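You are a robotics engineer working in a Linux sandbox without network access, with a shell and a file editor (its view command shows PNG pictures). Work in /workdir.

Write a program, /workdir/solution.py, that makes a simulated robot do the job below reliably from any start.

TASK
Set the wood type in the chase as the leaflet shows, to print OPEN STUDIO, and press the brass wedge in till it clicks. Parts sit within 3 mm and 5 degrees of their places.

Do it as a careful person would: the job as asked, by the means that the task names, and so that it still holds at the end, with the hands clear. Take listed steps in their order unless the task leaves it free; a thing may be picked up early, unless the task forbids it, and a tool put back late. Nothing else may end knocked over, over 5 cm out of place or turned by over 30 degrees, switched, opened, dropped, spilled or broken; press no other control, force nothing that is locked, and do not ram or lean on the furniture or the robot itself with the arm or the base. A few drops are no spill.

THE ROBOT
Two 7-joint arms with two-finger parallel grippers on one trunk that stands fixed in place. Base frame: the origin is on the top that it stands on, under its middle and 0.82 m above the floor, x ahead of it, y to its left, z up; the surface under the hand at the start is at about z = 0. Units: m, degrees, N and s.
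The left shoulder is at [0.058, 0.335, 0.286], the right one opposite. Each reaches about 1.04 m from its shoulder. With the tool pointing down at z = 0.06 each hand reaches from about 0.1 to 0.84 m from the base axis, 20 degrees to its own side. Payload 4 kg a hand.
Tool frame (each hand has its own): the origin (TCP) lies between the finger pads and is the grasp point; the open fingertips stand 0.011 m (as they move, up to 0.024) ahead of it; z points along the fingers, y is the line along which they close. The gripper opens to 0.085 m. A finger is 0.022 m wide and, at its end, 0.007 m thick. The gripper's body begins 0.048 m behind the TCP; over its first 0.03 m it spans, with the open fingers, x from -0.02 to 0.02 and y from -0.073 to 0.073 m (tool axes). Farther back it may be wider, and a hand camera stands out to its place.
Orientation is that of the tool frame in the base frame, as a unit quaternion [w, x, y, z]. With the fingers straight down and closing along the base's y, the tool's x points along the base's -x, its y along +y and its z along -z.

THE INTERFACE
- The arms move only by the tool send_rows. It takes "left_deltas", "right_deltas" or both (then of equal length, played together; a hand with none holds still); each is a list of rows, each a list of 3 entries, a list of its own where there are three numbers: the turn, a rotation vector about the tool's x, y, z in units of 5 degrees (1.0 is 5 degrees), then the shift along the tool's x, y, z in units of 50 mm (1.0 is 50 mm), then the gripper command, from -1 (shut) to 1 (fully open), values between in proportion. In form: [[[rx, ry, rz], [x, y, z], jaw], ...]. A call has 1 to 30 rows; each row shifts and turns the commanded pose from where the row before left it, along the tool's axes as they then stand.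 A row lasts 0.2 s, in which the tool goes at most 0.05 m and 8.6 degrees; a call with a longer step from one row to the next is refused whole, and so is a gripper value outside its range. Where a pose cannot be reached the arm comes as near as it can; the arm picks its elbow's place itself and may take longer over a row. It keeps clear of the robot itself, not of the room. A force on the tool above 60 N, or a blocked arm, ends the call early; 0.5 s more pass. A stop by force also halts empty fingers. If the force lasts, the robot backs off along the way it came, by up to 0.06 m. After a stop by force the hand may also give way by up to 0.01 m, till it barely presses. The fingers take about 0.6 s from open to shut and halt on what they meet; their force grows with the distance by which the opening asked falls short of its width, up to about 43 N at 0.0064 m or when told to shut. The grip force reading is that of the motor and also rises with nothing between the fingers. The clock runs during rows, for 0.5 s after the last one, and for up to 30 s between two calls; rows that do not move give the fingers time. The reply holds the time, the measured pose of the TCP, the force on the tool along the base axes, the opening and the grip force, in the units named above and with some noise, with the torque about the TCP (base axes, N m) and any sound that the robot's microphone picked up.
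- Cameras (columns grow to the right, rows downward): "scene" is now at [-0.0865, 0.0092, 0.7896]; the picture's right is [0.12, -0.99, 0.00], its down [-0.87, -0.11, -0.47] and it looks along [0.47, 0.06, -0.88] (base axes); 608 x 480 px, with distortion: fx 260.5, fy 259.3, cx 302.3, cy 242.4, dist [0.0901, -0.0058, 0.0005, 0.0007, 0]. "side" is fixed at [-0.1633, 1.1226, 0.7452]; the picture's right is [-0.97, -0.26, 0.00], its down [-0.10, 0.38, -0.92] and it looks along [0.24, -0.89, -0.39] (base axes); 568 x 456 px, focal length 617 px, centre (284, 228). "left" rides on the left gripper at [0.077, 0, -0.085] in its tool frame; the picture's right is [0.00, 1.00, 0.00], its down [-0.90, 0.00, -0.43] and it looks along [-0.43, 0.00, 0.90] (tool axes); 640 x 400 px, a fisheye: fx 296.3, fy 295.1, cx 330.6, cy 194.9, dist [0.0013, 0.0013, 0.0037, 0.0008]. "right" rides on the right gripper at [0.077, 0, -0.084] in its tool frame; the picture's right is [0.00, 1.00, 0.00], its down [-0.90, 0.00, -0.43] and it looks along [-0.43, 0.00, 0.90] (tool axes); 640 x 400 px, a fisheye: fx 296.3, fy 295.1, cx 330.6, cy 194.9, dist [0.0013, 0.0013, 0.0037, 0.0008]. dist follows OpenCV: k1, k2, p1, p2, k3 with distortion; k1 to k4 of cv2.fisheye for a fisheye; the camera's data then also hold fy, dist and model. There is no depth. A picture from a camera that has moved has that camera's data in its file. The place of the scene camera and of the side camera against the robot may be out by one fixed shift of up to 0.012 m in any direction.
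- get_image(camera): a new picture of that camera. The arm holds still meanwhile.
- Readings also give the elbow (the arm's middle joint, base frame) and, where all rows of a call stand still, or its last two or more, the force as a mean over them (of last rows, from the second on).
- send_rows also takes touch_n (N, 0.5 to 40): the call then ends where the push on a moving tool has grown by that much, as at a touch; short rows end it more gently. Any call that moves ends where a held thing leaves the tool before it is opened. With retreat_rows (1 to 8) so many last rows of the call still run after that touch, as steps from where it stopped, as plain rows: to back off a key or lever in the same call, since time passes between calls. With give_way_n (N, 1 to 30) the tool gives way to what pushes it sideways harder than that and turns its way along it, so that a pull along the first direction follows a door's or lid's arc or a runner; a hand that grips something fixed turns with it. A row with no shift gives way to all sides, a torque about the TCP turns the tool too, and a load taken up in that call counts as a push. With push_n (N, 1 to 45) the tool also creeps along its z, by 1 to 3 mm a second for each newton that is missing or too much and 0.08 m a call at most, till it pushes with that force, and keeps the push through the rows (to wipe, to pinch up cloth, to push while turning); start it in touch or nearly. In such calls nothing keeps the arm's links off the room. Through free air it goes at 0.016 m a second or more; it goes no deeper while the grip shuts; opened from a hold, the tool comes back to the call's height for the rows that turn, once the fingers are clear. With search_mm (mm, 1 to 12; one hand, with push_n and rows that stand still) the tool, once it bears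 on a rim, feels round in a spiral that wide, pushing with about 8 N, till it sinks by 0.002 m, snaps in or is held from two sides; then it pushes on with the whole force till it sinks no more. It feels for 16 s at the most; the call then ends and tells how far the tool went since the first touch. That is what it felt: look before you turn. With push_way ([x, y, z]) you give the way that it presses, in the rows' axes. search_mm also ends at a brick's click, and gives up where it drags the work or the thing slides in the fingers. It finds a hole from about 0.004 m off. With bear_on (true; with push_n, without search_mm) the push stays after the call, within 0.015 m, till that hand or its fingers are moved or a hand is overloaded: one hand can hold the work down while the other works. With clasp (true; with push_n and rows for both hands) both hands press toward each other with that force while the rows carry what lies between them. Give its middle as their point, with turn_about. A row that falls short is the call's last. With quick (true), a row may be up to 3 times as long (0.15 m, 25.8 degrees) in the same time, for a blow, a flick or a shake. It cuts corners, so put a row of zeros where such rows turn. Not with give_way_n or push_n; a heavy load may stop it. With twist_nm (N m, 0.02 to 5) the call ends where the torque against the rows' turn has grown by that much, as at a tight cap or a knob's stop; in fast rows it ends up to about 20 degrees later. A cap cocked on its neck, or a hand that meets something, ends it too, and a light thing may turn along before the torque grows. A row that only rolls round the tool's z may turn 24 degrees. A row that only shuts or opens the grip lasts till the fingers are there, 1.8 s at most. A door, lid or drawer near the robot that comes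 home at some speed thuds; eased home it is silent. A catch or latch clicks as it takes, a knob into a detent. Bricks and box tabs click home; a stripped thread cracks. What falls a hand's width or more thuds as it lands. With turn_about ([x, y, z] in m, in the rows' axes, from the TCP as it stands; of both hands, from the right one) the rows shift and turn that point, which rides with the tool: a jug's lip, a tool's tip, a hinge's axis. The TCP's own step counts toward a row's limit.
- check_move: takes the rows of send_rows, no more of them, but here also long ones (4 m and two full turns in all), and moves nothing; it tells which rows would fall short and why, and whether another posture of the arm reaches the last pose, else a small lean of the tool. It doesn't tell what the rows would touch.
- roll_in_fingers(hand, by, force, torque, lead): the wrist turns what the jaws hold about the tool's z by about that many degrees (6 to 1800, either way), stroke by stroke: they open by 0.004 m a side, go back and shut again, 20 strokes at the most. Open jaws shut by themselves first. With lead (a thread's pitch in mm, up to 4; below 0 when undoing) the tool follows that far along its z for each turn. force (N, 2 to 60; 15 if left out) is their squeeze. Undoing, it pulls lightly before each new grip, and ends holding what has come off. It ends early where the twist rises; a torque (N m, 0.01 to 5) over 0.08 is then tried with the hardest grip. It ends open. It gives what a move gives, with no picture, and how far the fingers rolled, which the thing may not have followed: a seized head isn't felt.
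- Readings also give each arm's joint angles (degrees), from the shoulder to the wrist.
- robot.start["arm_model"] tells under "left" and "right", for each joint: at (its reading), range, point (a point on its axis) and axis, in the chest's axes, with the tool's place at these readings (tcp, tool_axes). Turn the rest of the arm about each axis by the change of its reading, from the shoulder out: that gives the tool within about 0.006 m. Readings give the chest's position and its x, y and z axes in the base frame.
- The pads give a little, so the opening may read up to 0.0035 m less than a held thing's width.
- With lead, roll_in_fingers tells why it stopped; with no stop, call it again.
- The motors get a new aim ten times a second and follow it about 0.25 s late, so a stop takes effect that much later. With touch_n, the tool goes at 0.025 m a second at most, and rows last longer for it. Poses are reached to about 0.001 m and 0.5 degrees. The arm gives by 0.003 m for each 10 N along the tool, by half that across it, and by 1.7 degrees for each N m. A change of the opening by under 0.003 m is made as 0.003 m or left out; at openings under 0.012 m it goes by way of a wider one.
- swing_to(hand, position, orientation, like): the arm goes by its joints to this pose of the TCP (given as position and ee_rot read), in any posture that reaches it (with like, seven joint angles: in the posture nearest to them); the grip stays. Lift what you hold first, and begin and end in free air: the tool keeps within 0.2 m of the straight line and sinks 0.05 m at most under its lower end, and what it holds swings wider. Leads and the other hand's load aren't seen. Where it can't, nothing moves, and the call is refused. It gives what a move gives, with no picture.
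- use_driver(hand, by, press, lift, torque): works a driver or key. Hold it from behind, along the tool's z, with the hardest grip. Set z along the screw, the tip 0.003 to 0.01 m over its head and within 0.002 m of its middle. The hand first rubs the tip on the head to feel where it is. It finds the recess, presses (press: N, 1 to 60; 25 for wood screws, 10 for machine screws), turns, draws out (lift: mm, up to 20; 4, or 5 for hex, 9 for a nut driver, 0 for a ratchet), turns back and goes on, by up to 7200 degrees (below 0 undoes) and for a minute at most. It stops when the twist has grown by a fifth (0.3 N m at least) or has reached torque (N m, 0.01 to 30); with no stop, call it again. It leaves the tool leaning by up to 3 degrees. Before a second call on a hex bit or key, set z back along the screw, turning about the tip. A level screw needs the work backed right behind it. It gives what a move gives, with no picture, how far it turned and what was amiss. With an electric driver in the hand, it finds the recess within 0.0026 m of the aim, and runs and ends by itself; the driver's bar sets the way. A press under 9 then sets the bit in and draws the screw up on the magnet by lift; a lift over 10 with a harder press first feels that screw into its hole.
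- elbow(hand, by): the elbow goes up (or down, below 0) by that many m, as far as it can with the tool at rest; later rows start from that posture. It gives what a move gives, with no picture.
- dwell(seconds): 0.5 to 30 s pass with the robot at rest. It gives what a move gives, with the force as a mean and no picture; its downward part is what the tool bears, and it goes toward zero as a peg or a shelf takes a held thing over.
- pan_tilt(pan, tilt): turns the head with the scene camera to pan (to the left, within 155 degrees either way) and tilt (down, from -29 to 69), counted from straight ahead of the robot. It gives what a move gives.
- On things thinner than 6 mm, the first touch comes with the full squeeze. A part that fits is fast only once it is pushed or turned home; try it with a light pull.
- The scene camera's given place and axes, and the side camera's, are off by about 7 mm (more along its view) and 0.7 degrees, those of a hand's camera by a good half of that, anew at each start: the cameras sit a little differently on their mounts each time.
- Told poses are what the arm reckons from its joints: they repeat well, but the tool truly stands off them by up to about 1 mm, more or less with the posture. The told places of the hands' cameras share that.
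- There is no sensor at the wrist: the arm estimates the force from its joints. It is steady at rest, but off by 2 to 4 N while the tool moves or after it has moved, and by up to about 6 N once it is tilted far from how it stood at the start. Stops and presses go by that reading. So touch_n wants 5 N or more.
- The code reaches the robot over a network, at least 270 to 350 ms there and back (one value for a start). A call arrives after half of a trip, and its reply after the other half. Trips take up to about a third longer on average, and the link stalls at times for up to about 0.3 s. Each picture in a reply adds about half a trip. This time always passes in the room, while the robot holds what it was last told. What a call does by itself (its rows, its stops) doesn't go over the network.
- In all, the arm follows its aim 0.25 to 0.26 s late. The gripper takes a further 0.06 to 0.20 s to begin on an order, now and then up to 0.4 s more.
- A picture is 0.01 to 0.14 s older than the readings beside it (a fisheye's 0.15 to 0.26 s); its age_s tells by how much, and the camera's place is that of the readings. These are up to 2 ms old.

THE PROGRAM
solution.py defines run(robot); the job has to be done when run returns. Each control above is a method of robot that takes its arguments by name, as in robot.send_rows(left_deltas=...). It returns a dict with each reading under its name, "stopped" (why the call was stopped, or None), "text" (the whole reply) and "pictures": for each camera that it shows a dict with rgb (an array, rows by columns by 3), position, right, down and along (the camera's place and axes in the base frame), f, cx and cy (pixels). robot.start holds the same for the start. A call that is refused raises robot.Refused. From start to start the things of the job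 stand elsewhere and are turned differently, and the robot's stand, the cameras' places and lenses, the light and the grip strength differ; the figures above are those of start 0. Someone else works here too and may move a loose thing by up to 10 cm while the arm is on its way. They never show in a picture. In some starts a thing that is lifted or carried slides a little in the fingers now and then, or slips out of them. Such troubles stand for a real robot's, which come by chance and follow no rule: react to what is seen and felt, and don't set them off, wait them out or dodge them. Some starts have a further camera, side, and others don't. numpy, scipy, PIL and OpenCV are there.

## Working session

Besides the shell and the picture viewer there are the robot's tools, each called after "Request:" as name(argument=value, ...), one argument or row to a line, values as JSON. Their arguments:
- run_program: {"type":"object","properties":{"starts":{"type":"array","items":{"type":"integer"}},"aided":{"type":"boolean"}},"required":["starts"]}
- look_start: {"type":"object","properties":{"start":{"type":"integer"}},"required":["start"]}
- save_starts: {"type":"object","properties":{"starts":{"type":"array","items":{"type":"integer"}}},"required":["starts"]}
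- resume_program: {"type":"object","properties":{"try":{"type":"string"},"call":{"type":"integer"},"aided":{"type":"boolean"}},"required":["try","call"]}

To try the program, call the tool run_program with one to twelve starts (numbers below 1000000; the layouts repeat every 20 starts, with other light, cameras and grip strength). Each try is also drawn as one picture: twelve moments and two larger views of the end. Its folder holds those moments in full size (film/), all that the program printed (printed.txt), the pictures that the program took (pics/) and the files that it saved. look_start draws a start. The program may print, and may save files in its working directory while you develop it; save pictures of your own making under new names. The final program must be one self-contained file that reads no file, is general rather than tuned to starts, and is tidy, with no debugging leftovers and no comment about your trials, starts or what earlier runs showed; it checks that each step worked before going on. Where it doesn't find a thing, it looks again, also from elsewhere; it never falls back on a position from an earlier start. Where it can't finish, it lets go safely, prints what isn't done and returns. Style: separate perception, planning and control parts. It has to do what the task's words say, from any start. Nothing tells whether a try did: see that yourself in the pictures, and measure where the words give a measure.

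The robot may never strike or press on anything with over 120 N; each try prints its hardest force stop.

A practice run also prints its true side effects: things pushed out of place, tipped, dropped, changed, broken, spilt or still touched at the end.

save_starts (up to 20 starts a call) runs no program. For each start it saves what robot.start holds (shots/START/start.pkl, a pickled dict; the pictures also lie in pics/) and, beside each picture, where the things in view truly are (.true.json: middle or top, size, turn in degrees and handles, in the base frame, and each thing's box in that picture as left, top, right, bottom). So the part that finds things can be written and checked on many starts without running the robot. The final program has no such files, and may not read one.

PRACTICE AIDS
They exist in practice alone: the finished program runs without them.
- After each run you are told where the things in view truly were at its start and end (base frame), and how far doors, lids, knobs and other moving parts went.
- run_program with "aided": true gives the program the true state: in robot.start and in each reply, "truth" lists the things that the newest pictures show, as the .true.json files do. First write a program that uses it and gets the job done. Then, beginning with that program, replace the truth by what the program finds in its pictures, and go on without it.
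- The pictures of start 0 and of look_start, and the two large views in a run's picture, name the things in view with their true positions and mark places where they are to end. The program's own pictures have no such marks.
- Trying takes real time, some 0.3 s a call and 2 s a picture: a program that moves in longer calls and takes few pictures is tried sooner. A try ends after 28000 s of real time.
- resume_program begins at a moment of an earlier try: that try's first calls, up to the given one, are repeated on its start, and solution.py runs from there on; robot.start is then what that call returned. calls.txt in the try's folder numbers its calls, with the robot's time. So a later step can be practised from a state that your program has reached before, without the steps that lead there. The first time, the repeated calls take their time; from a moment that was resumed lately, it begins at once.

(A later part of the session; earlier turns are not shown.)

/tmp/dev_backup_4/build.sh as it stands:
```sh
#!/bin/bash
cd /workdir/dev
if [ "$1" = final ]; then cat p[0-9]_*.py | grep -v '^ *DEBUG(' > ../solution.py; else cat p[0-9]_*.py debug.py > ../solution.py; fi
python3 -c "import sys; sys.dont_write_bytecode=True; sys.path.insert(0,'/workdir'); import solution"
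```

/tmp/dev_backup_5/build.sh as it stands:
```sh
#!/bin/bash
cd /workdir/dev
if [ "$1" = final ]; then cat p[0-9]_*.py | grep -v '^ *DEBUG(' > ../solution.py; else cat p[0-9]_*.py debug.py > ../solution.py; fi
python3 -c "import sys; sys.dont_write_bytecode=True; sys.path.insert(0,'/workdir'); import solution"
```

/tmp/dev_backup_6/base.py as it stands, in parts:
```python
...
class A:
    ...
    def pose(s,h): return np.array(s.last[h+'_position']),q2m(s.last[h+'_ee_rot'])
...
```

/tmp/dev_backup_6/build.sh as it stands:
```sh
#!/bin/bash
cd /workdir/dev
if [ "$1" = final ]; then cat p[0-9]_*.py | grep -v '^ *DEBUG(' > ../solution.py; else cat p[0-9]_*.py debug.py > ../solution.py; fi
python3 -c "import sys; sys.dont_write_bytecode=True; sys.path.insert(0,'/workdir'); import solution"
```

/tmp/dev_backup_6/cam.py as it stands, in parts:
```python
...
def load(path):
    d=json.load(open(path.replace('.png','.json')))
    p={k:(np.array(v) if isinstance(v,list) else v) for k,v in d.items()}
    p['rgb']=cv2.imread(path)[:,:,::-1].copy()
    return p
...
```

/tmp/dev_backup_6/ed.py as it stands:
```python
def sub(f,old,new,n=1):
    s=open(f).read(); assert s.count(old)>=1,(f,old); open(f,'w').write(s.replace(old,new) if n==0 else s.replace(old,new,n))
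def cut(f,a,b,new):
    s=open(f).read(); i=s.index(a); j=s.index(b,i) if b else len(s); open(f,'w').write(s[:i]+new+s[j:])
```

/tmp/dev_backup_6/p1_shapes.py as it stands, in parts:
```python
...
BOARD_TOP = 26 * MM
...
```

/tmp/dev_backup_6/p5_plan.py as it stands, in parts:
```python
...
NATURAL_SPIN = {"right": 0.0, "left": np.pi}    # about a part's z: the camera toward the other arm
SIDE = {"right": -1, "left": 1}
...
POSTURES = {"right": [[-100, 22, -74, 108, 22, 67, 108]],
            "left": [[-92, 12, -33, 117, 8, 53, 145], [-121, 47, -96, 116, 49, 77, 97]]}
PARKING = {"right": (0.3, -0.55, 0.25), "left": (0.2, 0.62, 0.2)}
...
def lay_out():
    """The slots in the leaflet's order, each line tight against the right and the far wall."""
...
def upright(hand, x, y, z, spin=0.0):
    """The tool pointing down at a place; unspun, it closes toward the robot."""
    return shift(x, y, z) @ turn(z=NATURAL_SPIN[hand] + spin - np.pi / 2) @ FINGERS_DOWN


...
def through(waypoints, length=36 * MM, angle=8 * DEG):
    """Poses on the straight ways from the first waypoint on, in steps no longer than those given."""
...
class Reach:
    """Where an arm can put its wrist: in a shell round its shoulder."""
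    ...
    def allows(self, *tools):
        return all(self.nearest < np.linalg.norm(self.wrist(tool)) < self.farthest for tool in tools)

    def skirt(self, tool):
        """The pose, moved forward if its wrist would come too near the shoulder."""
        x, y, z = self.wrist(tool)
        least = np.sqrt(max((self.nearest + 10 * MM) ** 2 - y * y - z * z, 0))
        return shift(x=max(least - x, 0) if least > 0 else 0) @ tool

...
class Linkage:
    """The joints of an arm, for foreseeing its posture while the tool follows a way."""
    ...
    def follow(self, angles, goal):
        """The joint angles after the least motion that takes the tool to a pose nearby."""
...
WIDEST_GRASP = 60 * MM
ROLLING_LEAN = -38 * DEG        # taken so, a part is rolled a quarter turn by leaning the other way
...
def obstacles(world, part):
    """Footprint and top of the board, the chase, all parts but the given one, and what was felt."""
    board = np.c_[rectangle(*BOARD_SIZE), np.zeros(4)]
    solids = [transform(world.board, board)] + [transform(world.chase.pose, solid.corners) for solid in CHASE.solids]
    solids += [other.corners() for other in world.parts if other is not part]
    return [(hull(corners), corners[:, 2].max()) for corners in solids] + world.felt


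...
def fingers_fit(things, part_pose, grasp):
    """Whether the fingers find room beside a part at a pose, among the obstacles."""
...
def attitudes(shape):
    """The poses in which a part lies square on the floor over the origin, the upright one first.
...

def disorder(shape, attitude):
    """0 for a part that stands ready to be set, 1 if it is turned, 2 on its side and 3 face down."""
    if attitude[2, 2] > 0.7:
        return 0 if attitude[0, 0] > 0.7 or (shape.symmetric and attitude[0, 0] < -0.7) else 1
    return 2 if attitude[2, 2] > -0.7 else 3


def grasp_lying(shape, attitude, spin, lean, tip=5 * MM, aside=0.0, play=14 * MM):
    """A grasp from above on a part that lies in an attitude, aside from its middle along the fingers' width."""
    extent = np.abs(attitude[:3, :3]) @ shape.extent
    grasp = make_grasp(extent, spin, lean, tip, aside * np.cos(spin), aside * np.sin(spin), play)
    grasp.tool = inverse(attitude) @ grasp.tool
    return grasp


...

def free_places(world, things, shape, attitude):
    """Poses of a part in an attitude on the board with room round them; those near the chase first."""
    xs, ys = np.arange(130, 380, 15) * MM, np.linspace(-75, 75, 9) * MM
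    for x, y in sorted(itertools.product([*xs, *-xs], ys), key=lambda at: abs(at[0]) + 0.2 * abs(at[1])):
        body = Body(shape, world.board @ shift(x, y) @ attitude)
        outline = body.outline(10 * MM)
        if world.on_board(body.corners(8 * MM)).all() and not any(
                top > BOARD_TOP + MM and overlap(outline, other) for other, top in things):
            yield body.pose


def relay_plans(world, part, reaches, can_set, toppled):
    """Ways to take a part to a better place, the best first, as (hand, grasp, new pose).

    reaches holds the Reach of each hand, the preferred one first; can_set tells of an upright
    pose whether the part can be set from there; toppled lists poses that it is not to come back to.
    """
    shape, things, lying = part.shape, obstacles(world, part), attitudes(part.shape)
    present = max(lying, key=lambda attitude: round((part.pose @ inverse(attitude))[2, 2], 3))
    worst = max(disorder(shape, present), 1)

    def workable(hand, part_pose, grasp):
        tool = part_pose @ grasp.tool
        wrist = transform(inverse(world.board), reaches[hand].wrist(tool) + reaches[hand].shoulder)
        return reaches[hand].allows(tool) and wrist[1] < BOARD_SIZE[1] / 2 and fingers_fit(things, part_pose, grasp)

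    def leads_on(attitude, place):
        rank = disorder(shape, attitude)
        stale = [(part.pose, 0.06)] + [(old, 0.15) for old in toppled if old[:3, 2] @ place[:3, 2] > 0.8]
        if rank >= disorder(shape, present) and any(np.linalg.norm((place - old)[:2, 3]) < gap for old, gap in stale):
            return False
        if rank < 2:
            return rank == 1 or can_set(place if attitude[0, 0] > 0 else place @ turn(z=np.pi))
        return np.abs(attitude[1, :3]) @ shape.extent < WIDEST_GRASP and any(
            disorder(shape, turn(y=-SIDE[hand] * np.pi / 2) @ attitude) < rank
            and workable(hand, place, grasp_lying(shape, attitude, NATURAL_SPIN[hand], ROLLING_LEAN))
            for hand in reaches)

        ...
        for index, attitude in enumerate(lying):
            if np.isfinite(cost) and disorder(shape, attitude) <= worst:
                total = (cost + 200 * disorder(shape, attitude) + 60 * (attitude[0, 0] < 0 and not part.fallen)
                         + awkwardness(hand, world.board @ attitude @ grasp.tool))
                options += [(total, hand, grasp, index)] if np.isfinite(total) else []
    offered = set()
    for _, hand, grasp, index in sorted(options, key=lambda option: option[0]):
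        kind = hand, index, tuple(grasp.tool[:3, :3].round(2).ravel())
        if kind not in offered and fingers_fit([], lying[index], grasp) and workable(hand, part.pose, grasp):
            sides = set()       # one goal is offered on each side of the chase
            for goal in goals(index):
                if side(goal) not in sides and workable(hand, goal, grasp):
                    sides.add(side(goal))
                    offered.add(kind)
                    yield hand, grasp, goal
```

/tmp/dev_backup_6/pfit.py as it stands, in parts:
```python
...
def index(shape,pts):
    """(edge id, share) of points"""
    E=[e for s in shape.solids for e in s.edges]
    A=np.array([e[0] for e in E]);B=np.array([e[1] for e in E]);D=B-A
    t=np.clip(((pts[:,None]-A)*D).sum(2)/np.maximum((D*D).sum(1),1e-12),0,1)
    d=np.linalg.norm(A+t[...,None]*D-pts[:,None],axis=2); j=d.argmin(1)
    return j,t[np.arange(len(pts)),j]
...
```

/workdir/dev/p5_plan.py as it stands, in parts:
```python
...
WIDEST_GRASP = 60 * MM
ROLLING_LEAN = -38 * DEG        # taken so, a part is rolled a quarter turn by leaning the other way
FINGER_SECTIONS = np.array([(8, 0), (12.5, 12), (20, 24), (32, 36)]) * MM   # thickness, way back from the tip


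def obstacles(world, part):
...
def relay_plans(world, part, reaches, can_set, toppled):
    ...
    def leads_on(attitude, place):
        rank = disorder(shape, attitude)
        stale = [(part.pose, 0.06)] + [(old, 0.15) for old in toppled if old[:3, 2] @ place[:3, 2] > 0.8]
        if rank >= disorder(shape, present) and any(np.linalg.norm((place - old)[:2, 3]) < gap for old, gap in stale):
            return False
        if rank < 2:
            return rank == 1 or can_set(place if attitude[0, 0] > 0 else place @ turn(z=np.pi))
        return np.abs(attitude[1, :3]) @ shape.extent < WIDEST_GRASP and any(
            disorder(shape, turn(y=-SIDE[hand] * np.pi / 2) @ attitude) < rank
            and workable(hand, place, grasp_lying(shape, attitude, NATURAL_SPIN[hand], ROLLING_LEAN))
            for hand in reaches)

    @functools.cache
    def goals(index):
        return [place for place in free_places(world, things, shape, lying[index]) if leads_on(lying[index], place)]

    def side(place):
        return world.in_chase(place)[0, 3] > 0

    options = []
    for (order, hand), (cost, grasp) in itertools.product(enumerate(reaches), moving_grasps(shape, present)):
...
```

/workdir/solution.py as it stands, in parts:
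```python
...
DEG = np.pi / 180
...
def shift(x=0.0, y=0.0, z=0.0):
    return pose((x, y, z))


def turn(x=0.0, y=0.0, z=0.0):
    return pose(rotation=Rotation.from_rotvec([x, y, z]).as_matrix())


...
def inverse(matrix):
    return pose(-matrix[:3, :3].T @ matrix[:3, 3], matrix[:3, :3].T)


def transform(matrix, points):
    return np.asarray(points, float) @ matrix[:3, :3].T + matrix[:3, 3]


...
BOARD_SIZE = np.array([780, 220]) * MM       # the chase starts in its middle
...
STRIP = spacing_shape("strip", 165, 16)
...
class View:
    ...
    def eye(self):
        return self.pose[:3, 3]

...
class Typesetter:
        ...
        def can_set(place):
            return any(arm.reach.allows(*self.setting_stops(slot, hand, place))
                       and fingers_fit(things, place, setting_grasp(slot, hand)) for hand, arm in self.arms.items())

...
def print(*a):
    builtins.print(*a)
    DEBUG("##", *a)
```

```bash
cd /workdir/dev; cat p3_world.py p4_fallen.py
```

```text
# ======================================================================================
# Perception: what stands where
# ======================================================================================

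def family(shape):
    """The shapes that a given one has to be told apart from."""
    return LETTERS if shape.key == INK else [shape]


def overlap(first, second):
    """Whether two convex outlines overlap."""
    for corners in (first, second):
        axes = (np.roll(corners, -1, axis=0) - corners) @ [[0, 1], [-1, 0]]
        a, b = first @ axes.T, second @ axes.T
        if ((a.max(axis=0) < b.min(axis=0)) | (b.max(axis=0) < a.min(axis=0))).any():
            return False
    return True


class World:
    """The chase and the loose parts, as they were last seen."""

    def __init__(self):
        self.chase = None
        self.board = None
        self.parts = []
        self.felt = []      # footprint and top of whatever stopped the fingers beside the part to be taken

    def bodies(self, without=()):
        return [body for body in [self.chase, *self.parts] if body and body not in without]

    def in_chase(self, body_pose):
        """A pose in the frame of the chase's bed."""
        return inverse(self.chase.pose @ shift(z=BED)) @ body_pose

    def on_bed(self, bed_pose):
        return self.chase.pose @ shift(z=BED) @ bed_pose

    def holds(self, point):
        return (np.abs(self.in_chase(shift(*point))[:2, 3]) < INSIDE / 2).all()

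    def on_board(self, point):
        return (np.abs(transform(inverse(self.board), point)[..., :2]) < BOARD_SIZE / 2 - 3 * MM).all(axis=-1)

    def floor(self, point):
        """The height at which a part stands at a place."""
        return self.chase.pose[2, 3] + BED if self.holds(point) else BOARD_TOP

    def has_room(self, body):
        """Whether a body could stand where it seems to: on the board, and not in a wall of the chase."""
        corners = Body(body.shape, self.in_chase(body.pose)).outline()
        if self.holds(body.middle):
            return (np.abs(corners) < INSIDE / 2 + 3 * MM).all()
        return self.on_board(body.middle) and not overlap(corners, rectangle(*INSIDE + 24 * MM))

    def near(self, place, radius):
        return [part for part in self.parts if np.linalg.norm(part.middle[:2] - place[:2]) < radius]

    def count(self, shape):
        return sum(part.shape is shape for part in self.parts)

    def contents(self):
        return [part for part in self.parts if self.holds(part.middle)]

    def move_chase(self, new_pose):
        """Put the chase, and what stands in it, at a new pose."""
        if self.chase is not None:
            for part in self.contents():
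                part.pose = new_pose @ inverse(self.chase.pose) @ part.pose
            self.chase.pose = new_pose
        else:
            self.chase = Body(CHASE, new_pose)

    def track_chase(self, view, hidden_by=()):
        """Refit the chase to a near view; tells whether it is about where it was."""
        start = Body(CHASE, level(self.chase.pose, BOARD_TOP))
        fitted, support = fit_body([view], start, [*self.contents(), *hidden_by], freedom(4, 4, 1, 0.2, 0.2, 3))
        DEBUG("chase", fitted, support, view)
        if support > 0.45:
            self.move_chase(fitted.pose)
        return support > 0.45

    def refit(self, view, parts):
        """Follow small shifts of parts; gives those that the picture bears out.

        Spacing wood is lower than the type, so when it is hemmed in it shows by its colour alone.
        """
        seen = []
        for part in parts:
            if view.shows(part):
                start = Body(part.shape, level(part.pose, self.floor(part.middle)))
                fitted, support = fit_body([view], start, self.bodies(without=[part]),
                                           freedom(3, 3, 0.7, 0.3, 0.3, 4))
                DEBUG("refit", fitted, support, view, self.in_chase(fitted.pose))
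                if support > 0.5:
                    part.pose = fitted.pose
                if support > 0.5 or (part.shape.key == BROWN and is_red(view, part)):
                    seen.append(part)
        return seen

    def doubtful(self, views, parts):
        """Follow shifts of parts; gives those that most views fail to bear out and that aren't found nearby."""
        seen, doubtful = [self.refit(view, parts) for view in views], []
        for part in parts:
            against = [view for view, found in zip(views, seen) if part not in found and view.shows(part)]
            if (len(against) > sum(part in found for found in seen)
                    and part not in self.scan(against[0], family(part.shape), part.middle, 20 * MM)):
                doubtful.append(part)
        return doubtful

    def find_chase(self, view, centre, radius):
        """Search a picture for the chase; tells whether it was found."""
        hits = search(view, [CHASE], centre, radius, BOARD_TOP, 0.35)
        for _, hit in [hit for hit in hits if red_mark_shows(view, hit[1])][:1]:
            self.move_chase(hit.pose)
            return True
        return False

    def scan(self, view, shapes, centre, radius, guesses=()):
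        """Search a picture round a place for upright parts of one kind, and take them into the model.

        Known parts are expected where they were.  None is ousted that the picture doesn't show,
        nor spacing wood or brass by a letter, for which their edges can pass.
        """
        hits = search(view, shapes, centre, radius, self.floor(centre), 0.5)
        for _, hit in hits:
            sight = hit.middle - view.eye
            hit.pose = shift(*sight / sight[2] * (self.floor(hit.middle) - hit.pose[2, 3])) @ hit.pose
        known = [part for part in self.near(centre, radius + 35 * MM) if part.shape in shapes and not part.fallen]
        guesses = [*guesses, *(Body(part.shape, level(part.pose, part.pose[2, 3])) for part in known)]
        found, kept = [], [part for part in self.parts if (shapes[0].key == INK and part.shape.key != INK)
                           or not view.shows(part)]
        for body in self.verified(view, guesses, [hit for hit in hits if self.on_board(hit[1].middle)]):
            if not any(overlap(body.outline(-3 * MM), other.outline()) for other in found + kept):
                found.append(body)
        return [self.register(body) for body in found]

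    def verified(self, view, guesses, hits):
        """The guesses and hits that the picture bears out, fitted, the most convincing first."""
        tried, rated = [], []
        for score, hit in [(None, guess) for guess in guesses] + hits:
            rivals = [(best, other) for best, other in tried if np.linalg.norm(other.middle - hit.middle) < 9 * MM]
            if score and (len(tried) >= 70 or any(
                    score < best - 0.15 or (other.shape is hit.shape and other.pose[:3, 0] @ hit.pose[:3, 0] > 0.9)
                    for best, other in rivals)):
                continue
            if score:
                tried.append((score, hit))
            others = [body for body in self.bodies()
                      if body is self.chase or not overlap(hit.outline(-4 * MM), body.outline())]
            fitted, support = fit_body([view], hit, others, freedom(4, 4, 1.5, 0.5, 0.5, 6))
            rating = conviction(view, fitted, support, score) if self.has_room(fitted) else 0.0
            DEBUG("hit", fitted, support, view, score, rating)
            if rating > 0:
                rated.append((rating, fitted))
        return [body for _, body in sorted(rated, key=lambda pair: -pair[0])]

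    def register(self, body):
        """Take a fresh sighting into the model, in place of what it shows to be out of date."""
        if body.shape.symmetric and self.in_chase(body.pose)[0, 0] < 0:
            body.pose = body.pose @ turn(z=np.pi)
        covered = [part for part in self.parts if overlap(body.outline(-4 * MM), part.outline())]
        same = [part for part in covered if part.shape is body.shape][:1]
        self.parts = [part for part in self.parts if part not in covered or part in same]
        if same:
            same[0].pose, same[0].fallen = body.pose, False
            return same[0]
        self.parts.append(body)
        return body

    def forget(self, part):
        self.parts = [other for other in self.parts if other is not part]


def conviction(view, body, support, score):
    """How sure a fitted body is to be real, or 0; score is that of its search, None if it was expected.

    Brass mirrors its surroundings, so fewer of its edges show.  Gloss can wash a letter out,
    so an expected one is given the benefit of the doubt.  A narrow block explains less, and
    any edge or corner passes for an I or an L, so one that isn't expected has to be clear.
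    """
    needed = 0.35 if body.shape is WEDGE and (score is None or score > 0.8) else 0.5
    if support < needed or not view.shows(body) or is_red(view, body) != (body.shape.key == BROWN):
        return 0.0
    benefit = 0.0 if score else 0.08
    if body.shape.key != INK:
        return support + benefit
    similar = likeness(view, body)
    rating = similar + 0.5 * support + benefit
    if similar < (0.6 if score else 0.3) or (score and body.shape.name in "IL" and rating < 1.28):
        return 0.0
    if score and body.shape.name == "I" and not stroke_ends(view, body):
        return 0.0
    return rating * (body.shape.size[0] / (30 * MM)) ** 0.2


def stroke_ends(view, body):
    """Whether a supposed I is a dark bar all along and no more, unlike an edge, a gap or a shadow."""
    points = np.array([[(x, y, 0) for x in (-5, 0, 5)] for y in (-27, -12, 0, 12, 27)]) * MM
    shade = key_contrast(view, body.shape, transform(body.pose, points + [0, 0, body.shape.height - 1.5 * MM]))
    darker = shade[:, 1] - np.maximum(shade[:, 0], shade[:, 2])
    return darker[1:4].min() > 0.08 and darker[[0, 4]].max() < 0.5 * darker[1:4].mean()


def is_red(view, body):
    """Whether the top of a part is clearly redder than what lies round it, as the spacing wood is."""
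    width, depth, height = body.shape.size
    patches = grid(width - 6 * MM, depth - 6 * MM, 2 * MM), grid(width + 0.1, depth + 0.1, 5 * MM)
    top, around = (np.median(np.log(view.colours(view.project(transform(body.pose, patch + [0, 0, height]))) + 4)
                             @ HUES[BROWN]) for patch in patches)
    return top - around > 0.25


def red_mark_shows(view, chase):
    """Whether the far wall of a supposed chase is redder than the near one."""
    strip = grid(36 * MM, 4 * MM, 2 * MM) + [0, 67 * MM, WALL_TOP]
    far, near = (np.log(view.colours(view.project(transform(chase.pose, strip * [1, side, 1]))) + 4)
                 @ contrast_weights(IRON, RED) for side in (1, -1))
    return far.mean() - near.mean() > 0.2


def fit_held(view, shape, grasp):
    """Where a held part sits now; gives the tool's pose in the part's frame.

    The grasp as it was made is the better guess unless the picture clearly shows a slide;
    all the more so for brass, whose edges are vague.
    """
    closing = np.abs(grasp[:3, 1]) > 0.7
    pads = shift(z=fingertip(shape.size[1]) - 10 * MM)
    gripped = view.tool @ inverse(grasp)
    fits = []
    for pitch, x, z in itertools.product((0, -12, 12, -25, 25), (0, -7, 7), (0, 6)):
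        slide = pads @ shift(x * MM, 0, z * MM) @ turn(y=pitch * DEG) @ inverse(pads)
        spread = np.r_[np.where(closing, 0.7 * MM, 4 * MM), np.where(closing, 6 if fits else 1.5, 0.7) * DEG]
        fits.append(fit_body([view], Body(shape, view.tool @ slide @ inverse(grasp)), [], spread, reach=16))
        DEBUG("held", *fits[-1], view, step_between(gripped, fits[-1][0].pose), len(fits) - 1)
        if fits[0][1] > 0.45:
            break
    fitted, support = max(fits, key=lambda fit: fit[1])
    if support < (0.45 if len(fits) == 1 else 0.8):
        return grasp
    change = step_between(gripped, fitted.pose)
    doubt, share = (5 * MM, 0.2) if shape is WEDGE else (2.5 * MM, 0.5)
    small = np.linalg.norm(change[:3]) < doubt and np.linalg.norm(change[3:]) < 3 * DEG
    return inverse(gripped @ nudge(change * share if small else change)) @ view.tool


# ======================================================================================
# Perception: a part that has fallen and may lie any way up
# ======================================================================================

BOX_EDGES = np.array([(a, b) for a, b in itertools.combinations(range(8), 2)
                      if np.abs(CORNERS[a] - CORNERS[b]).sum() == 1])
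HALF_TURNS = [np.eye(4), turn(z=np.pi), turn(x=np.pi), turn(y=np.pi)]


class EdgeMap:
    """The edges in a picture that no known thing explains, laid onto a level plane, by direction."""
    CELL, SIDE, DIRECTIONS = 0.7 * MM, 0.36, 12

    def __init__(self, view, centre, known):
        self.eye = view.eye
        points = grid(self.SIDE, self.SIDE, self.CELL) + [centre[0], centre[1], BOARD_TOP + 15 * MM]
        self.corner = points[0, 0]
        picture = cv2.GaussianBlur(np.log(view.colours(view.project(points)) + 4), (0, 0), 1)
        down, right = np.gradient(picture, axis=(0, 1))
        change = np.stack([np.linalg.norm(down * np.cos(angle) - right * np.sin(angle), axis=2)
                           for angle in np.arange(self.DIRECTIONS) * np.pi / self.DIRECTIONS])
        change = np.maximum(change - 1.5 * np.roll(change, self.DIRECTIONS // 2, axis=0), 0)
        self.strength = (change / (change + 0.04) * (1 - self.explained(view, known, change.shape))).astype(np.float32)
        self.strength[:, ~view.sees(points.reshape(-1, 3)).reshape(points.shape[:2])] = 0.2
        self.spread = self.strength

    def cells(self, points):
        """Where on the plane points are seen, as column and row."""
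        sight = points - self.eye
        on_plane = self.eye[:2] + sight[..., :2] * (self.corner[2] - self.eye[2]) / sight[..., 2:]
        return ((on_plane - self.corner[:2]) / self.CELL).astype(np.float32)

    def index(self, cells, along):
        """The entries for edges that run through the cells in the given directions."""
        direction = np.rint(np.arctan2(along[..., 1], along[..., 0]) / np.pi * self.DIRECTIONS).astype(int)
        column, row = np.moveaxis(np.clip(cells + 0.5, 0, self.SIDE / self.CELL - 1).astype(int), -1, 0)
        return direction % self.DIRECTIONS, row, column

    def explained(self, view, known, size):
        marks = np.zeros(size, np.float32)
        for body in known:
            points = transform(body.pose, body.shape.points)
            shows = cast(view.eye, unit(points - view.eye), known)[0] > np.linalg.norm(points - view.eye, axis=1) - MM
            points, tangents = points[shows], body.shape.tangents[shows] @ body.pose[:3, :3].T
            marks[self.index(self.cells(points), self.cells(points + tangents * MM) - self.cells(points))] = 0.8
        return maximum_filter(marks, 5, mode="wrap")

    def soften(self, tolerance):
        """Let edges count that are off by about the tolerance."""
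        cells = tolerance / self.CELL
        self.spread = gaussian_filter(maximum_filter(self.strength, (1, 1 + 2 * int(cells), 1 + 2 * int(cells))),
                                      (0, 0.7 * cells, 0.7 * cells))

    def agreement(self, size, centres, axes):
        """The mean strength along the visible edges of many boxes of one size."""
        corners = self.cells(centres[:, None] + (CORNERS * size) @ axes.transpose(0, 2, 1))
        start, along = corners[:, BOX_EDGES[:, 0]], corners[:, BOX_EDGES[:, 1]] - corners[:, BOX_EDGES[:, 0]]
        eye = ((self.eye - centres)[:, None] @ axes) / size
        weight = (eye * CORNERS[BOX_EDGES].sum(axis=1) > 0.5).any(axis=2) * np.linalg.norm(along, axis=2)
        shares = np.linspace(0.1, 0.9, 4 if size.max() < 0.05 else 9, dtype=np.float32)[:, None, None, None]
        strength = self.spread[self.index(start + shares * along, along)].mean(axis=0)
        return (strength * weight).sum(axis=1) / weight.sum(axis=1)


def resting_boxes(world, shape, centre, radius, count, random):
    """Random poses of a shape's box with one axis level, let down onto what is there, some onto the relief.

    Gives their middles, their axes, and which of them lie flat.
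    """
    size, flat = shape.size, random.random(count) < 0.4
    roll = np.where(flat, random.integers(2, size=count) / 2, random.random(count)) * np.pi
    axes = Rotation.from_euler("xz", np.c_[roll, random.random(count) * np.pi]).as_matrix()
    order = (np.arange(3) + random.integers(3, size=(count, 1))) % 3
    axes = np.take_along_axis(axes, order[:, None], axis=2).astype(np.float32)
    places = random.uniform(-radius, radius, (count, 2))

    side = 2 * radius + np.linalg.norm(size) + 4 * MM
    ground = grid(side, side, MM) + [centre[0], centre[1], 0]
    above = np.array([centre[0], centre[1], 20.0])
    rays = unit(ground.reshape(-1, 3) - above)
    heights = above[2] + cast(above, rays, world.bodies())[0] * rays[:, 2]
    heights = np.maximum(heights, BOARD_TOP * world.on_board(ground.reshape(-1, 3))).reshape(ground.shape[:2])
    heights = minimum_filter(heights, 7)
    lowest = np.full(count, -np.inf)
    for point in itertools.product(np.linspace(-0.5, 0.5, 5), repeat=3):
        if np.abs(point).max() == 0.5:
            offset = axes @ (point * size).astype(np.float32)
            column, row = np.rint((places + offset[:, :2]) / MM).astype(int).T + len(heights) // 2
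            lowest = np.maximum(lowest, heights[row, column] - offset[:, 2])
    face_down = axes[:, 2, 2] ** 2 * random.random(count) > 0.6
    return np.c_[places + centre[:2], lowest + np.where(flat, face_down * (shape.height - size[2]), MM)], axes, flat


def find_box(world, views, shape, centre, radius, doubtful):
    """The pose of a shape's box that lies anyhow round a place, or None.

    Many resting boxes are tried against the edges in all views; the best are shaken till they fit.
    Those that lie flat stay flat, and are favoured.  Doubtful parts explain no edges: they may lie under it.
    """
    size, random = shape.size, np.random.default_rng(0)
    maps = [EdgeMap(view, centre, world.bodies(without=doubtful)) for view in views]
    turning_radii = np.sqrt(size @ size - size ** 2) / 2

    def agreement(centres, axes):
        batches = [slice(first, first + 5000) for first in range(0, len(centres), 5000)]
        return np.concatenate([np.mean([edges.agreement(size, centres[batch], axes[batch]) for edges in maps], axis=0)
                               for batch in batches])

    centres, axes, flat = resting_boxes(world, shape, centre, radius, int(5e4 + 4e7 * radius ** 2), random)
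    for kept, tolerance, shakes in ((4000, 2.2 * MM, 14), (600, 1.4 * MM, 40), (60, 0.6 * MM, 150)):
        for edges in maps:
            edges.soften(tolerance)
        scores = agreement(centres, axes)
        order = np.argsort(-scores)
        best = np.r_[order[flat[order]][:kept // 2], order[~flat[order]][:kept // 2]]
        centres, axes, flat, scores = centres[best], axes[best], flat[best], scores[best]
        free = np.where(flat[:, None], np.c_[np.tile([1, 1, 0], (len(best), 1)), np.abs(axes[:, 2]).round()], 1)
        for _ in range(shakes):
            steps = random.normal(size=free.shape) * free * tolerance * random.random((len(best), 1))
            moved = centres + steps[:, :3]
            turned = axes @ Rotation.from_rotvec(steps[:, 3:] / turning_radii).as_matrix()
            trial, lowest = agreement(moved, turned), moved[:, 2] - np.abs(turned[:, 2]) @ size / 2
            better = (trial > scores) & (lowest > BOARD_TOP * world.on_board(moved) - 2.5 * MM)
            centres[better], axes[better], scores[better] = moved[better], turned[better], trial[better]
    best = np.argmax(scores + 0.06 * flat)
    DEBUG("box", len(views), np.round(centres[best] * 1e3, 1), np.round(scores[flat].max(), 2), np.round(scores[~flat].max(), 2))
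    return pose(centres[best], Rotation.from_matrix(axes[best]).as_matrix()) if scores.max() > 0.48 else None


def find_fallen(world, views, shape, centre, radius, doubtful):
    """A part of a shape that the model lacks, however it lies; None if the views show none.

    Upright letters that turn up on the way are taken into the model.
    """
    for _ in range(4):
        box = find_box(world, views, shape, centre, radius, doubtful)
        if box is None:
            return None
        ways_up = [Body(shape, box @ flip @ shift(z=-shape.size[2] / 2), fallen=True) for flip in HALF_TURNS]
        ways_up.sort(key=lambda body: tilt(body.pose))
        standing = recognise(world, views, ways_up[0])
        if standing is None:
            DEBUG("relief", [(round(tilt(b.pose) / DEG), round(sum(relief_shows(v, b, world.bodies()) for v in views))) for b in ways_up])
            return max(ways_up, key=lambda body: sum(relief_shows(view, body, world.bodies()) for view in views))
        if standing.shape is shape:
            return standing
    return None


def recognise(world, views, body):
    """The upright part that stands where a body seems to lie flat on the floor, or None."""
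    floor = world.floor(body.middle)
    if tilt(body.pose) < 15 * DEG and abs(body.pose[2, 3] - floor) < 4 * MM:
        for view in views:
            guess = Body(body.shape, level(body.pose, floor))
            for part in world.scan(view, family(body.shape), body.middle, 8 * MM, [guess]):
                if part in world.near(body.middle, 12 * MM):
                    return part
    return None


def relief_shows(view, body, others):
    """Above 0 as far as a picture shows the body's relief where it would be, below as far as it doesn't."""
    points = (grid(0.07, 0.07, MM) + body.middle).reshape(-1, 3)
    rays = unit(points - view.eye)
    depth, material = cast(view.eye, rays, [body])
    free = (depth <= cast(view.eye, rays, [*others, *view.screens])[0]) & view.covers(view.project(points))
    height = transform(inverse(body.pose), view.eye + rays * np.minimum(depth, 1)[:, None])[:, 2] - body.shape.size[2]
    relief = free & np.isfinite(depth) & (height > 0.1 * MM)
    ground = free & (material == body.shape.ground)
    face = ground & (np.abs(height) < 0.1 * MM) & np.isfinite(depth)
    if not (relief.any() and ground.any()):
        return 0.0
    contrast = key_contrast(view, body.shape, points[None])[0]
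    contrast -= np.median(contrast[face if face.sum() > 15 else ground])
    return np.clip(contrast[relief] - 0.3, -0.3, 0.3).sum()
```

```bash
cd /workdir/dev; cat ed.py; cat e8.py; echo ------; cat e9.py; echo ------; cat debug.py; echo -----; cat t25.py; cat brief.sh; ls /workdir; ls /workdir/runs 2>/dev/null | tail -15
```

```text
def sub(f,old,new,n=1):
    s=open(f).read(); assert s.count(old)>=1,(f,old); open(f,'w').write(s.replace(old,new) if n==0 else s.replace(old,new,n))
def cut(f,a,b,new):
    s=open(f).read(); i=s.index(a); j=s.index(b,i) if b else len(s); open(f,'w').write(s[:i]+new+s[j:])


# ---- development harness: injected drops
_job, _rng, _left = [None], [None], [5]
_init, _travel = Typesetter.__init__, Arm.travel
def init(self, robot):
    _init(self, robot); _job[0] = self
    _rng[0] = np.random.default_rng(int(robot.start["pictures"]["scene"]["rgb"].astype(int).sum()))
def travel(self, goal, opening=None):
    job, rng = _job[0], _rng[0]
    if job.load and not job.load.part.fallen and _left[0] and rng.random() < DROP_P and job.load.part.shape.name in DROP_NAMES:
        _left[0] -= 1
        way = next(self.reach.routes(self.aim, goal))
        at = way[int(len(way) * rng.uniform(0.1, 0.999))]
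        lean = rng.choice([0, 0, 0, 20, 35]) * DEG
        if not self.can_visit([at @ turn(y=lean)], 0) or job.load.part.shape.size[0] > 0.06: lean = 0
        _travel(self, at @ turn(y=lean))
        self.move([], opening=job.load.grasp.width + 0.008, rest=3)
        self.set_opening(0.0)
        DEBUG("## INJECT", job.load.part.shape.name, round(lean / DEG))
        raise Setback("injected drop")
    return _travel(self, goal, opening)
Typesetter.__init__, Arm.travel = init, travel
DROP_P, DROP_NAMES = 0.4, list(SHAPES)
------


# ---- development harness: resume with the right arm at work, and look into the chase first
_init, _begin = Typesetter.__init__, Typesetter.begin
def init(self, robot):
    _init(self, robot); self.active = self.arms["right"]
def begin(self):
    _begin(self); self.survey(self.world.chase.pose[:3, 3], 0.2)
Typesetter.__init__, Typesetter.begin = init, begin
------


def DEBUG(kind, *a):
    f = lambda T: f"[{T[0,3]*1e3:.1f} {T[1,3]*1e3:.1f} {T[2,3]*1e3:.1f}] yaw {heading(T)/DEG:.2f} tilt {tilt(T)/DEG:.1f}"
    g = lambda v: str(np.round(np.array(v) * [1e3, 1e3, 1e3, 57.3, 57.3, 57.3], 1).tolist())
    if kind == "move":
        arm, goal, opt = a
        r = arm.reading
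        extra = {k: v for k, v in r.items() if not k.startswith(("left", "right", "chest", "head", "text", "clock", "pictures", "stopped", "truth"))}
        e = (arm.tool[:3, 3] - goal[:3, 3]) * 1e3
        s = f"{r['clock']} {arm.hand[0]} {np.round(arm.tool[:3,3]*1e3,1).tolist()} e{np.round(e,1).tolist()} F{r[arm.hand+'_wrist_force']} w{arm.opening*1e3:.1f} {opt or ''} {str(r['stopped'] or '')[:110]} {extra or ''} J{[round(j) for j in r[arm.hand+'_joint angles']]} E{[round(j,2) for j in r[arm.hand+'_elbow']]}"
    elif kind == "check":
        s = f"{a[0]} {a[1][:200]}"
    elif kind == "chase":
        s = f"{f(a[0].pose)} s{a[1]:.2f}"
    elif kind == "hit":
        if a[1] < 0.3: return
        s = f"{a[0].shape.name} {f(a[0].pose)} s{a[1]:.2f} ncc{a[3] or 0:.2f} r{a[4]:.2f}"
    elif kind == "held":
        if a[4] and a[1] < 0.5: return
        s = f"{a[0].shape.name} {g(a[3])} s{a[1]:.2f} #{a[4]}"
    elif kind == "refit":
        s = f"{a[0].shape.name} {f(a[3])} s{a[1]:.2f}"
    elif kind == "mount":
        s = f"{a[0]} {g(step_between(np.eye(4), a[1]))} {f(a[2].pose)} s{a[3]:.2f}"
    elif kind == "inspect":
        s = f"{a[0].shape.name} {f(a[1])}"
    else:
        s = " ".join(str(x) for x in a)
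    with open("debug.txt", "a") as out:
        out.write(f"{kind} {s}\n")


import builtins
def print(*a):
    builtins.print(*a)
    DEBUG("##", *a)
-----
from t_common import *
import re
class J(Typesetter):
    def __init__(s,w): s.world=w; s.slots=lay_out()
class A(Arm):
    astray=False
    def __init__(s,st,hand):
        s.hand=hand; s.reading=st; m,c=st['arm_model'][hand],np.array(st['chest position']); s.reach,s.linkage=Reach(m,c),Linkage(hand,m,c,s.angles,s.tool)
        s.aim=upright(hand,*PARKING[hand]); s.q=s.linkage.follow(np.array(POSTURES[hand][-1])*DEG,s.aim)
for n in map(int,sys.argv[1:]):
    st=pickle.load(open(f'/workdir/shots/{n}/start.pkl','rb')); T=[t for f in glob.glob(f'/workdir/shots/{n}/pics/*.true.json') for t in json.load(open(f))['things'] if t['name']=='type chase'][0]
    w=World(); w.move_chase(shift(*T['centre'][:2],BOARD_TOP)@turn(z=T['yaw']*DEG)); w.board=w.chase.pose; j=J(w); out=f"{n} {T['centre'][:2]} "
    for hand in ('right','left'):
        a=A(st,hand); out+=' '+hand+' '
        for slot in j.slots:
            j.neighbour_edge=lambda s: s.x+s.shape.size[0]/2
            stops=j.setting_stops(slot,hand,w.board@shift(-SIDE[hand]*(0.25 if slot.alone else 0.145),0))
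            if not a.reach.allows(*stops,*map(lifted,stops)): out+='-'; continue
            q=a.q
            for k,(s,g) in enumerate(zip([a.aim,*stops],stops)):
                way,q=a.plan(q,s,g)
                if q is None: break
            out+='+' if q is not None else str(k)
    print(out,flush=True)
#!/bin/bash
# only the unusual lines of a run
for d in "$@"; do echo "=== $d leant:$(grep -c leant $d/debug.txt) $(grep -o "heard': '[a-z ]*" $d/debug.txt | cut -c10- | tr '\n' ' ')"; grep '^##\|^held.* #[1-9]' $d/debug.txt | grep -v ' is set$' | cut -c1-170 | sed 's/ to a place within better reach//' | tr '\n' '|'; echo; done
dev
pics
runs
shots
solution.py
start0
summ.py
030_start49
031_start41
031_start42
031_start44
031_start48
032_start51
032_start52
032_start53
032_start54
032_start55
032_start56
032_start57
032_start58
032_start59
032_start60
```

```bash
cd /workdir/dev; cat > /tmp/edit1.py <<'EOF'
import sys; sys.path.insert(0,'/workdir/dev'); sys.dont_write_bytecode=True
from ed import *
f='p5_plan.py'
sub(f,'''def disorder(shape, attitude):''','''def present_attitude(part):
    return max(attitudes(part.shape), key=lambda attitude: round((part.pose @ inverse(attitude))[2, 2], 3))


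def disorder(shape, attitude):''')
sub(f,'''def free_places(world, things, shape, attitude):''','''def workable(world, things, reach, part_pose, grasp):
    """Whether a grasp at a pose is within reach and has room, with the wrist short of the leaflet behind the board."""
    tool = part_pose @ grasp.tool
    wrist = transform(inverse(world.board), reach.wrist(tool) + reach.shoulder)
    return reach.allows(tool) and wrist[1] < BOARD_SIZE[1] / 2 and fingers_fit(things, part_pose, grasp)


def free_places(world, things, shape, attitude):''')
cut(f,'''    present = max(lying, key''','''    def leads_on(''','''    present = present_attitude(part)
    worst = max(disorder(shape, present), 1)

    def works(hand, part_pose, grasp):
        return workable(world, things, reaches[hand], part_pose, grasp)

''')
sub(f,'''            disorder(shape, turn(y=-SIDE[hand] * np.pi / 2) @ attitude) < rank
            and workable(hand, place,''','''            (shape is STRIP or disorder(shape, turn(y=-SIDE[hand] * np.pi / 2) @ attitude) < rank)
            and works(hand, place,''')
sub(f,'''and workable(hand, part.pose, grasp):''','''and works(hand, part.pose, grasp):''')
sub(f,'''and workable(hand, goal, grasp):''','''and works(hand, goal, grasp):''')
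s=open(f).read().rstrip('\n')+'''


def upending_plans(world, part, reaches, can_set):
    """Ways to turn a long part off its side: it is stood on its end, taken by its other faces and laid down.

    Each is a hand, its two grasps, and its poses at the part as that lies, stands, stands and lies again.
    """
    shape, things = part.shape, obstacles(world, part)
    standing = shift(z=shape.size[0] / 2) @ turn(y=np.pi / 2) @ shift(z=-shape.height / 2)
    places = [place @ inverse(standing) for place in free_places(world, things, shape, standing)][::5]
    goals = [place for place in free_places(world, things, shape, np.eye(4)) if can_set(place)]

    def on_end(attitude, spin, lean):
        depth = np.abs(attitude[2, :3]) @ shape.extent
        return shift(z=shape.size[0] / 2) @ turn(y=-np.sign(lean) * np.pi / 2) @ shift(z=-depth / 2) @ turn(z=spin) @ attitude

    options = []
    for hand, lean, spin in itertools.product(reaches, (45 * DEG, ROLLING_LEAN), (0, np.pi)):
        reach, holds = reaches[hand], [(present_attitude(part), spin, lean), (np.eye(4), NATURAL_SPIN[hand], lean)]
        grasps = [grasp_lying(shape, *hold) for hold in holds]
        goal = next((goal for goal in goals if workable(world, things, reach, goal, grasps[1])), None)
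        if goal is None or not workable(world, things, reach, part.pose, grasps[0]):
            continue
        for place, first, quarter in itertools.product(places, np.arange(12) * 30 * DEG, (np.pi / 2, -np.pi / 2)):
            stands = [place @ turn(z=angle) @ on_end(*hold) for angle, hold in zip((first, first + quarter), holds)]
            tools = [at @ grasp.tool for at, grasp in zip((part.pose, *stands, goal), np.repeat(grasps, 2))]
            ...
'''
open(f,'w').write(s)
EOF
echo "not applied yet"; grep -c . /workdir/runs/032_start52/debug.txt; grep -n "box\|##" /workdir/runs/032_start52/debug.txt | tail -12; grep "w1[0-9]\." /workdir/runs/032_start53/debug.txt | cut -c1-90 | head -5; python3 - <<'EOF'
import pickle,numpy as np,sys
sys.dont_write_bytecode=True
sys.path.insert(0,'/workdir')
from solution import *
st=pickle.load(open('/workdir/shots/0/start.pkl','rb'))
r=Reach(st['arm_model']['right'],np.array(st['chest position'])); print(vars(r)); print(st['arm_model']['right']['range'])
EOF
```

```text
not applied yet
809
608:## another try: N slipped in the fingers
610:## N has slipped out of the fingers
655:box 3 [285.1 371.8  36. ] 0.57 0.59
662:## moving N to a better place
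721:## N is set
763:## spacer is set
773:## another try: strip slipped in the fingers
775:## strip has slipped out of the fingers
787:box 3 [ 333.4 -170.8   34. ] 0.68 0.68
803:box 4 [ 333.6 -170.    34. ] 0.74 0.75
805:## strip lies tilted by 90 degrees
806:## not done, because strip can't be taken up as it lies; still to be set: strip, S, T, U, D, I, O, wedge
move 442.6 r [303.1, -234.5, 54.3] e[0.1, -0.2, -0.3] F[-0.1, -0.8, 0.2] w16.1    J[-8, 32
move 444.3 r [303.5, -233.9, 105.2] e[0.5, 0.4, 0.2] F[0.1, 0.7, -1.7] w16.1    J[-22, 26,
move 447.1 r [298.3, 26.9, 104.5] e[-0.2, 0.1, -0.5] F[-0.4, -0.1, -0.6] w16.1    J[26, 40
move 449.3 r [299.6, 25.8, 90.4] e[-0.4, 0.0, -0.1] F[-0.1, 0.0, -2.5] w16.1    J[27, 41, 
move 451.2 r [300.6, 25.6, 73.1] e[0.6, -0.1, -0.4] F[-1.0, 0.6, -1.2] w16.1 {'touch_n': 7
{'shoulder': array([ 0.0604, -0.3355,  0.2858]), 'hand_length': np.float64(0.30950001615508843), 'nearest': np.float64(0.25324413285129066), 'farthest': np.float64(0.7201371746736372)}
[[-175.0, 175.0], [-126.0, 126.0], [-175.0, 175.0], [2.0, 145.0], [-175.0, 175.0], [-117.0, 117.0], [-175.0, 175.0]]
```

```bash
cd /workdir/dev; cp -r /workdir/dev /tmp/dev_backup_7pre; python3 - <<'EOF'
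s=open('/tmp/edit1.py').read()
i=s.index("s=open(f).read().rstrip")
exec(s[:i])
sub(f,'''ROLLING_LEAN = -38 * DEG        # taken so, a part is rolled a quarter turn by leaning the other way
''','''ROLLING_LEAN = -38 * DEG        # taken so, a part is rolled a quarter turn by leaning the other way
UPENDING_LEAN = 55 * DEG        # the same for the strip, which then stands on its end
UPENDING_HEIGHT = 0.18          # of the tool's origin; the strip's lower end then clears all the type
''')
cut(f,'''        return np.abs(attitude[1, :3]) @ shape.extent < WIDEST_GRASP and any(''','''    @functools.cache''','''        lean = UPENDING_LEAN if shape is STRIP else ROLLING_LEAN
        return np.abs(attitude[1, :3]) @ shape.extent < WIDEST_GRASP and any(
            (shape is STRIP or disorder(shape, turn(y=-SIDE[hand] * np.pi / 2) @ attitude) < rank)
            and works(hand, place, grasp_lying(shape, attitude, NATURAL_SPIN[hand], lean)) for hand in reaches)

''')
t=open(f).read().rstrip('\n')+'''


def upending_plans(world, part, reaches, can_set):
    """Ways to turn the strip off its side: it is stood on its end, taken by its other faces and laid down.

    Each is a hand, its two grasps, its two poses at the standing strip, and the strip's new pose.
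    """
    things = obstacles(world, part)

    def hold(attitude, spin):
        """A grasp on the strip as it lies in an attitude, and the tool's pose when that stands over the origin."""
        grasp = grasp_lying(STRIP, attitude, spin, UPENDING_LEAN)
        centred = turn(z=spin) @ pose(rotation=attitude[:3, :3]) @ shift(*-STRIP.middle)
        return grasp, shift(z=STRIP.size[0] / 2) @ turn(y=-np.pi / 2) @ centred @ grasp.tool

    places = [place for place in free_places(world, things, STRIP, np.eye(4))]
    for (hand, reach), spin in itertools.product(reaches.items(), (0, np.pi)):
        (first, before), (second, after) = hold(present_attitude(part), spin), hold(np.eye(4), NATURAL_SPIN[hand])
        goal = next((goal for goal in places if workable(world, things, reach, goal, second) and can_set(goal)), None)
        if goal is None or not workable(world, things, reach, part.pose, first):
            continue
        for place, angle, half in itertools.product(places[::7], (0, 15, 30, 45), (45 * DEG, -45 * DEG)):
            middle = place @ turn(z=NATURAL_SPIN[hand] + SIDE[hand] * angle * DEG)
            stances = middle @ turn(z=-half) @ before, middle @ turn(z=half) @ after
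            if all(np.array_equal(reach.skirt(tool), tool) for tool in through(stances)):
                yield hand, (first, second), stances, goal, (place, angle, half)
'''
open(f,'w').write(t)
EOF
./build.sh
cat > t35.py <<'EOF'
from t_common import *
import time
class J(Typesetter):
    def __init__(s,w): s.world=w; s.slots=lay_out()
class A(Arm):
    astray=False
    def __init__(s,st,hand):
        s.hand=hand; s.reading=st; m,c=st['arm_model'][hand],np.array(st['chest position']); s.reach,s.linkage=Reach(m,c),Linkage(hand,m,c,s.angles,s.tool)
        s.aim=upright(hand,*PARKING[hand]); s.q=s.linkage.follow(np.array(POSTURES[hand][-1])*DEG,s.aim)
def things(n): return [t for f in glob.glob(f'/workdir/shots/{n}/pics/*.true.json') for t in json.load(open(f))['things']]
if __name__=='__main__':
  for n in range(20):
    T=things(n); c=[t for t in T if t['name']=='type chase'][0]; l=[t for t in T if 'leaflet' in t['name']]
    B=shift(*c['centre'][:2],BOARD_TOP)@turn(z=c['yaw']*DEG)
    print(n,c['centre'][:2],c['yaw'],[(np.round(transform(inverse(B),t['centre']),3).tolist(),t.get('size')) for t in l[:1]])
  print({t['name'] for n in range(20) for t in things(n)})
EOF
python3 -B t35.py
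```

```text
0 [0.29, -0.013] -92.0 [([0.113, 0.234, 0.117], [0.42, 0.145, 0.287])]
1 [0.292, 0.147] -89.0 [([0.15, 0.223, 0.117], [0.42, 0.145, 0.287])]
2 [0.281, 0.081] -88.0 [([0.124, 0.233, 0.117], [0.42, 0.145, 0.287])]
3 [0.298, -0.072] -87.0 [([0.151, 0.236, 0.117], [0.42, 0.145, 0.287])]
4 [0.273, 0.004] -89.0 [([0.119, 0.212, 0.117], [0.42, 0.145, 0.287])]
5 [0.28, 0.088] -92.0 [([0.085, 0.257, 0.117], [0.42, 0.145, 0.287])]
6 [0.292, -0.002] -88.0 [([0.112, 0.237, 0.117], [0.42, 0.145, 0.287])]
7 [0.27, 0.052] -90.0 [([0.185, 0.212, 0.117], [0.42, 0.145, 0.287])]
8 [0.255, 0.131] -92.0 [([0.084, 0.236, 0.117], [0.42, 0.145, 0.287])]
9 [0.252, 0.097] -92.0 [([0.162, 0.243, 0.117], [0.42, 0.145, 0.287])]
10 [0.297, 0.056] -90.0 [([0.147, 0.211, 0.117], [0.42, 0.145, 0.287])]
11 [0.271, 0.0] -90.0 [([0.105, 0.217, 0.117], [0.42, 0.145, 0.287])]
12 [0.3, 0.088] -87.0 []
13 [0.306, 0.026] -90.0 [([0.087, 0.235, 0.117], [0.42, 0.145, 0.287])]
14 [0.305, 0.043] -89.0 [([0.119, 0.236, 0.117], [0.42, 0.145, 0.287])]
15 [0.271, 0.0] -90.0 [([0.089, 0.214, 0.117], [0.42, 0.145, 0.287])]
16 [0.296, 0.1] -89.0 [([0.163, 0.233, 0.117], [0.42, 0.145, 0.287])]
17 [0.31, -0.013] -91.0 [([0.132, 0.218, 0.117], [0.42, 0.145, 0.287])]
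18 [0.293, 0.005] -89.0 [([0.158, 0.226, 0.117], [0.42, 0.145, 0.287])]
19 [0.268, 0.043] -90.0 []
{'medium bottle pump', 'letter u block', 'letter e block', 'paint bottle', 'letter s block', 'letter i block', 'type setting leaflet', 'letter p block', 'muller', 'locking wedge', 'type chase', 'letter n block', 'filbert brush', 'letter l block', 'letter d block', 'letter o block', 'letter t block', 'type board', 'end spacer', 'spacing strip'}
```

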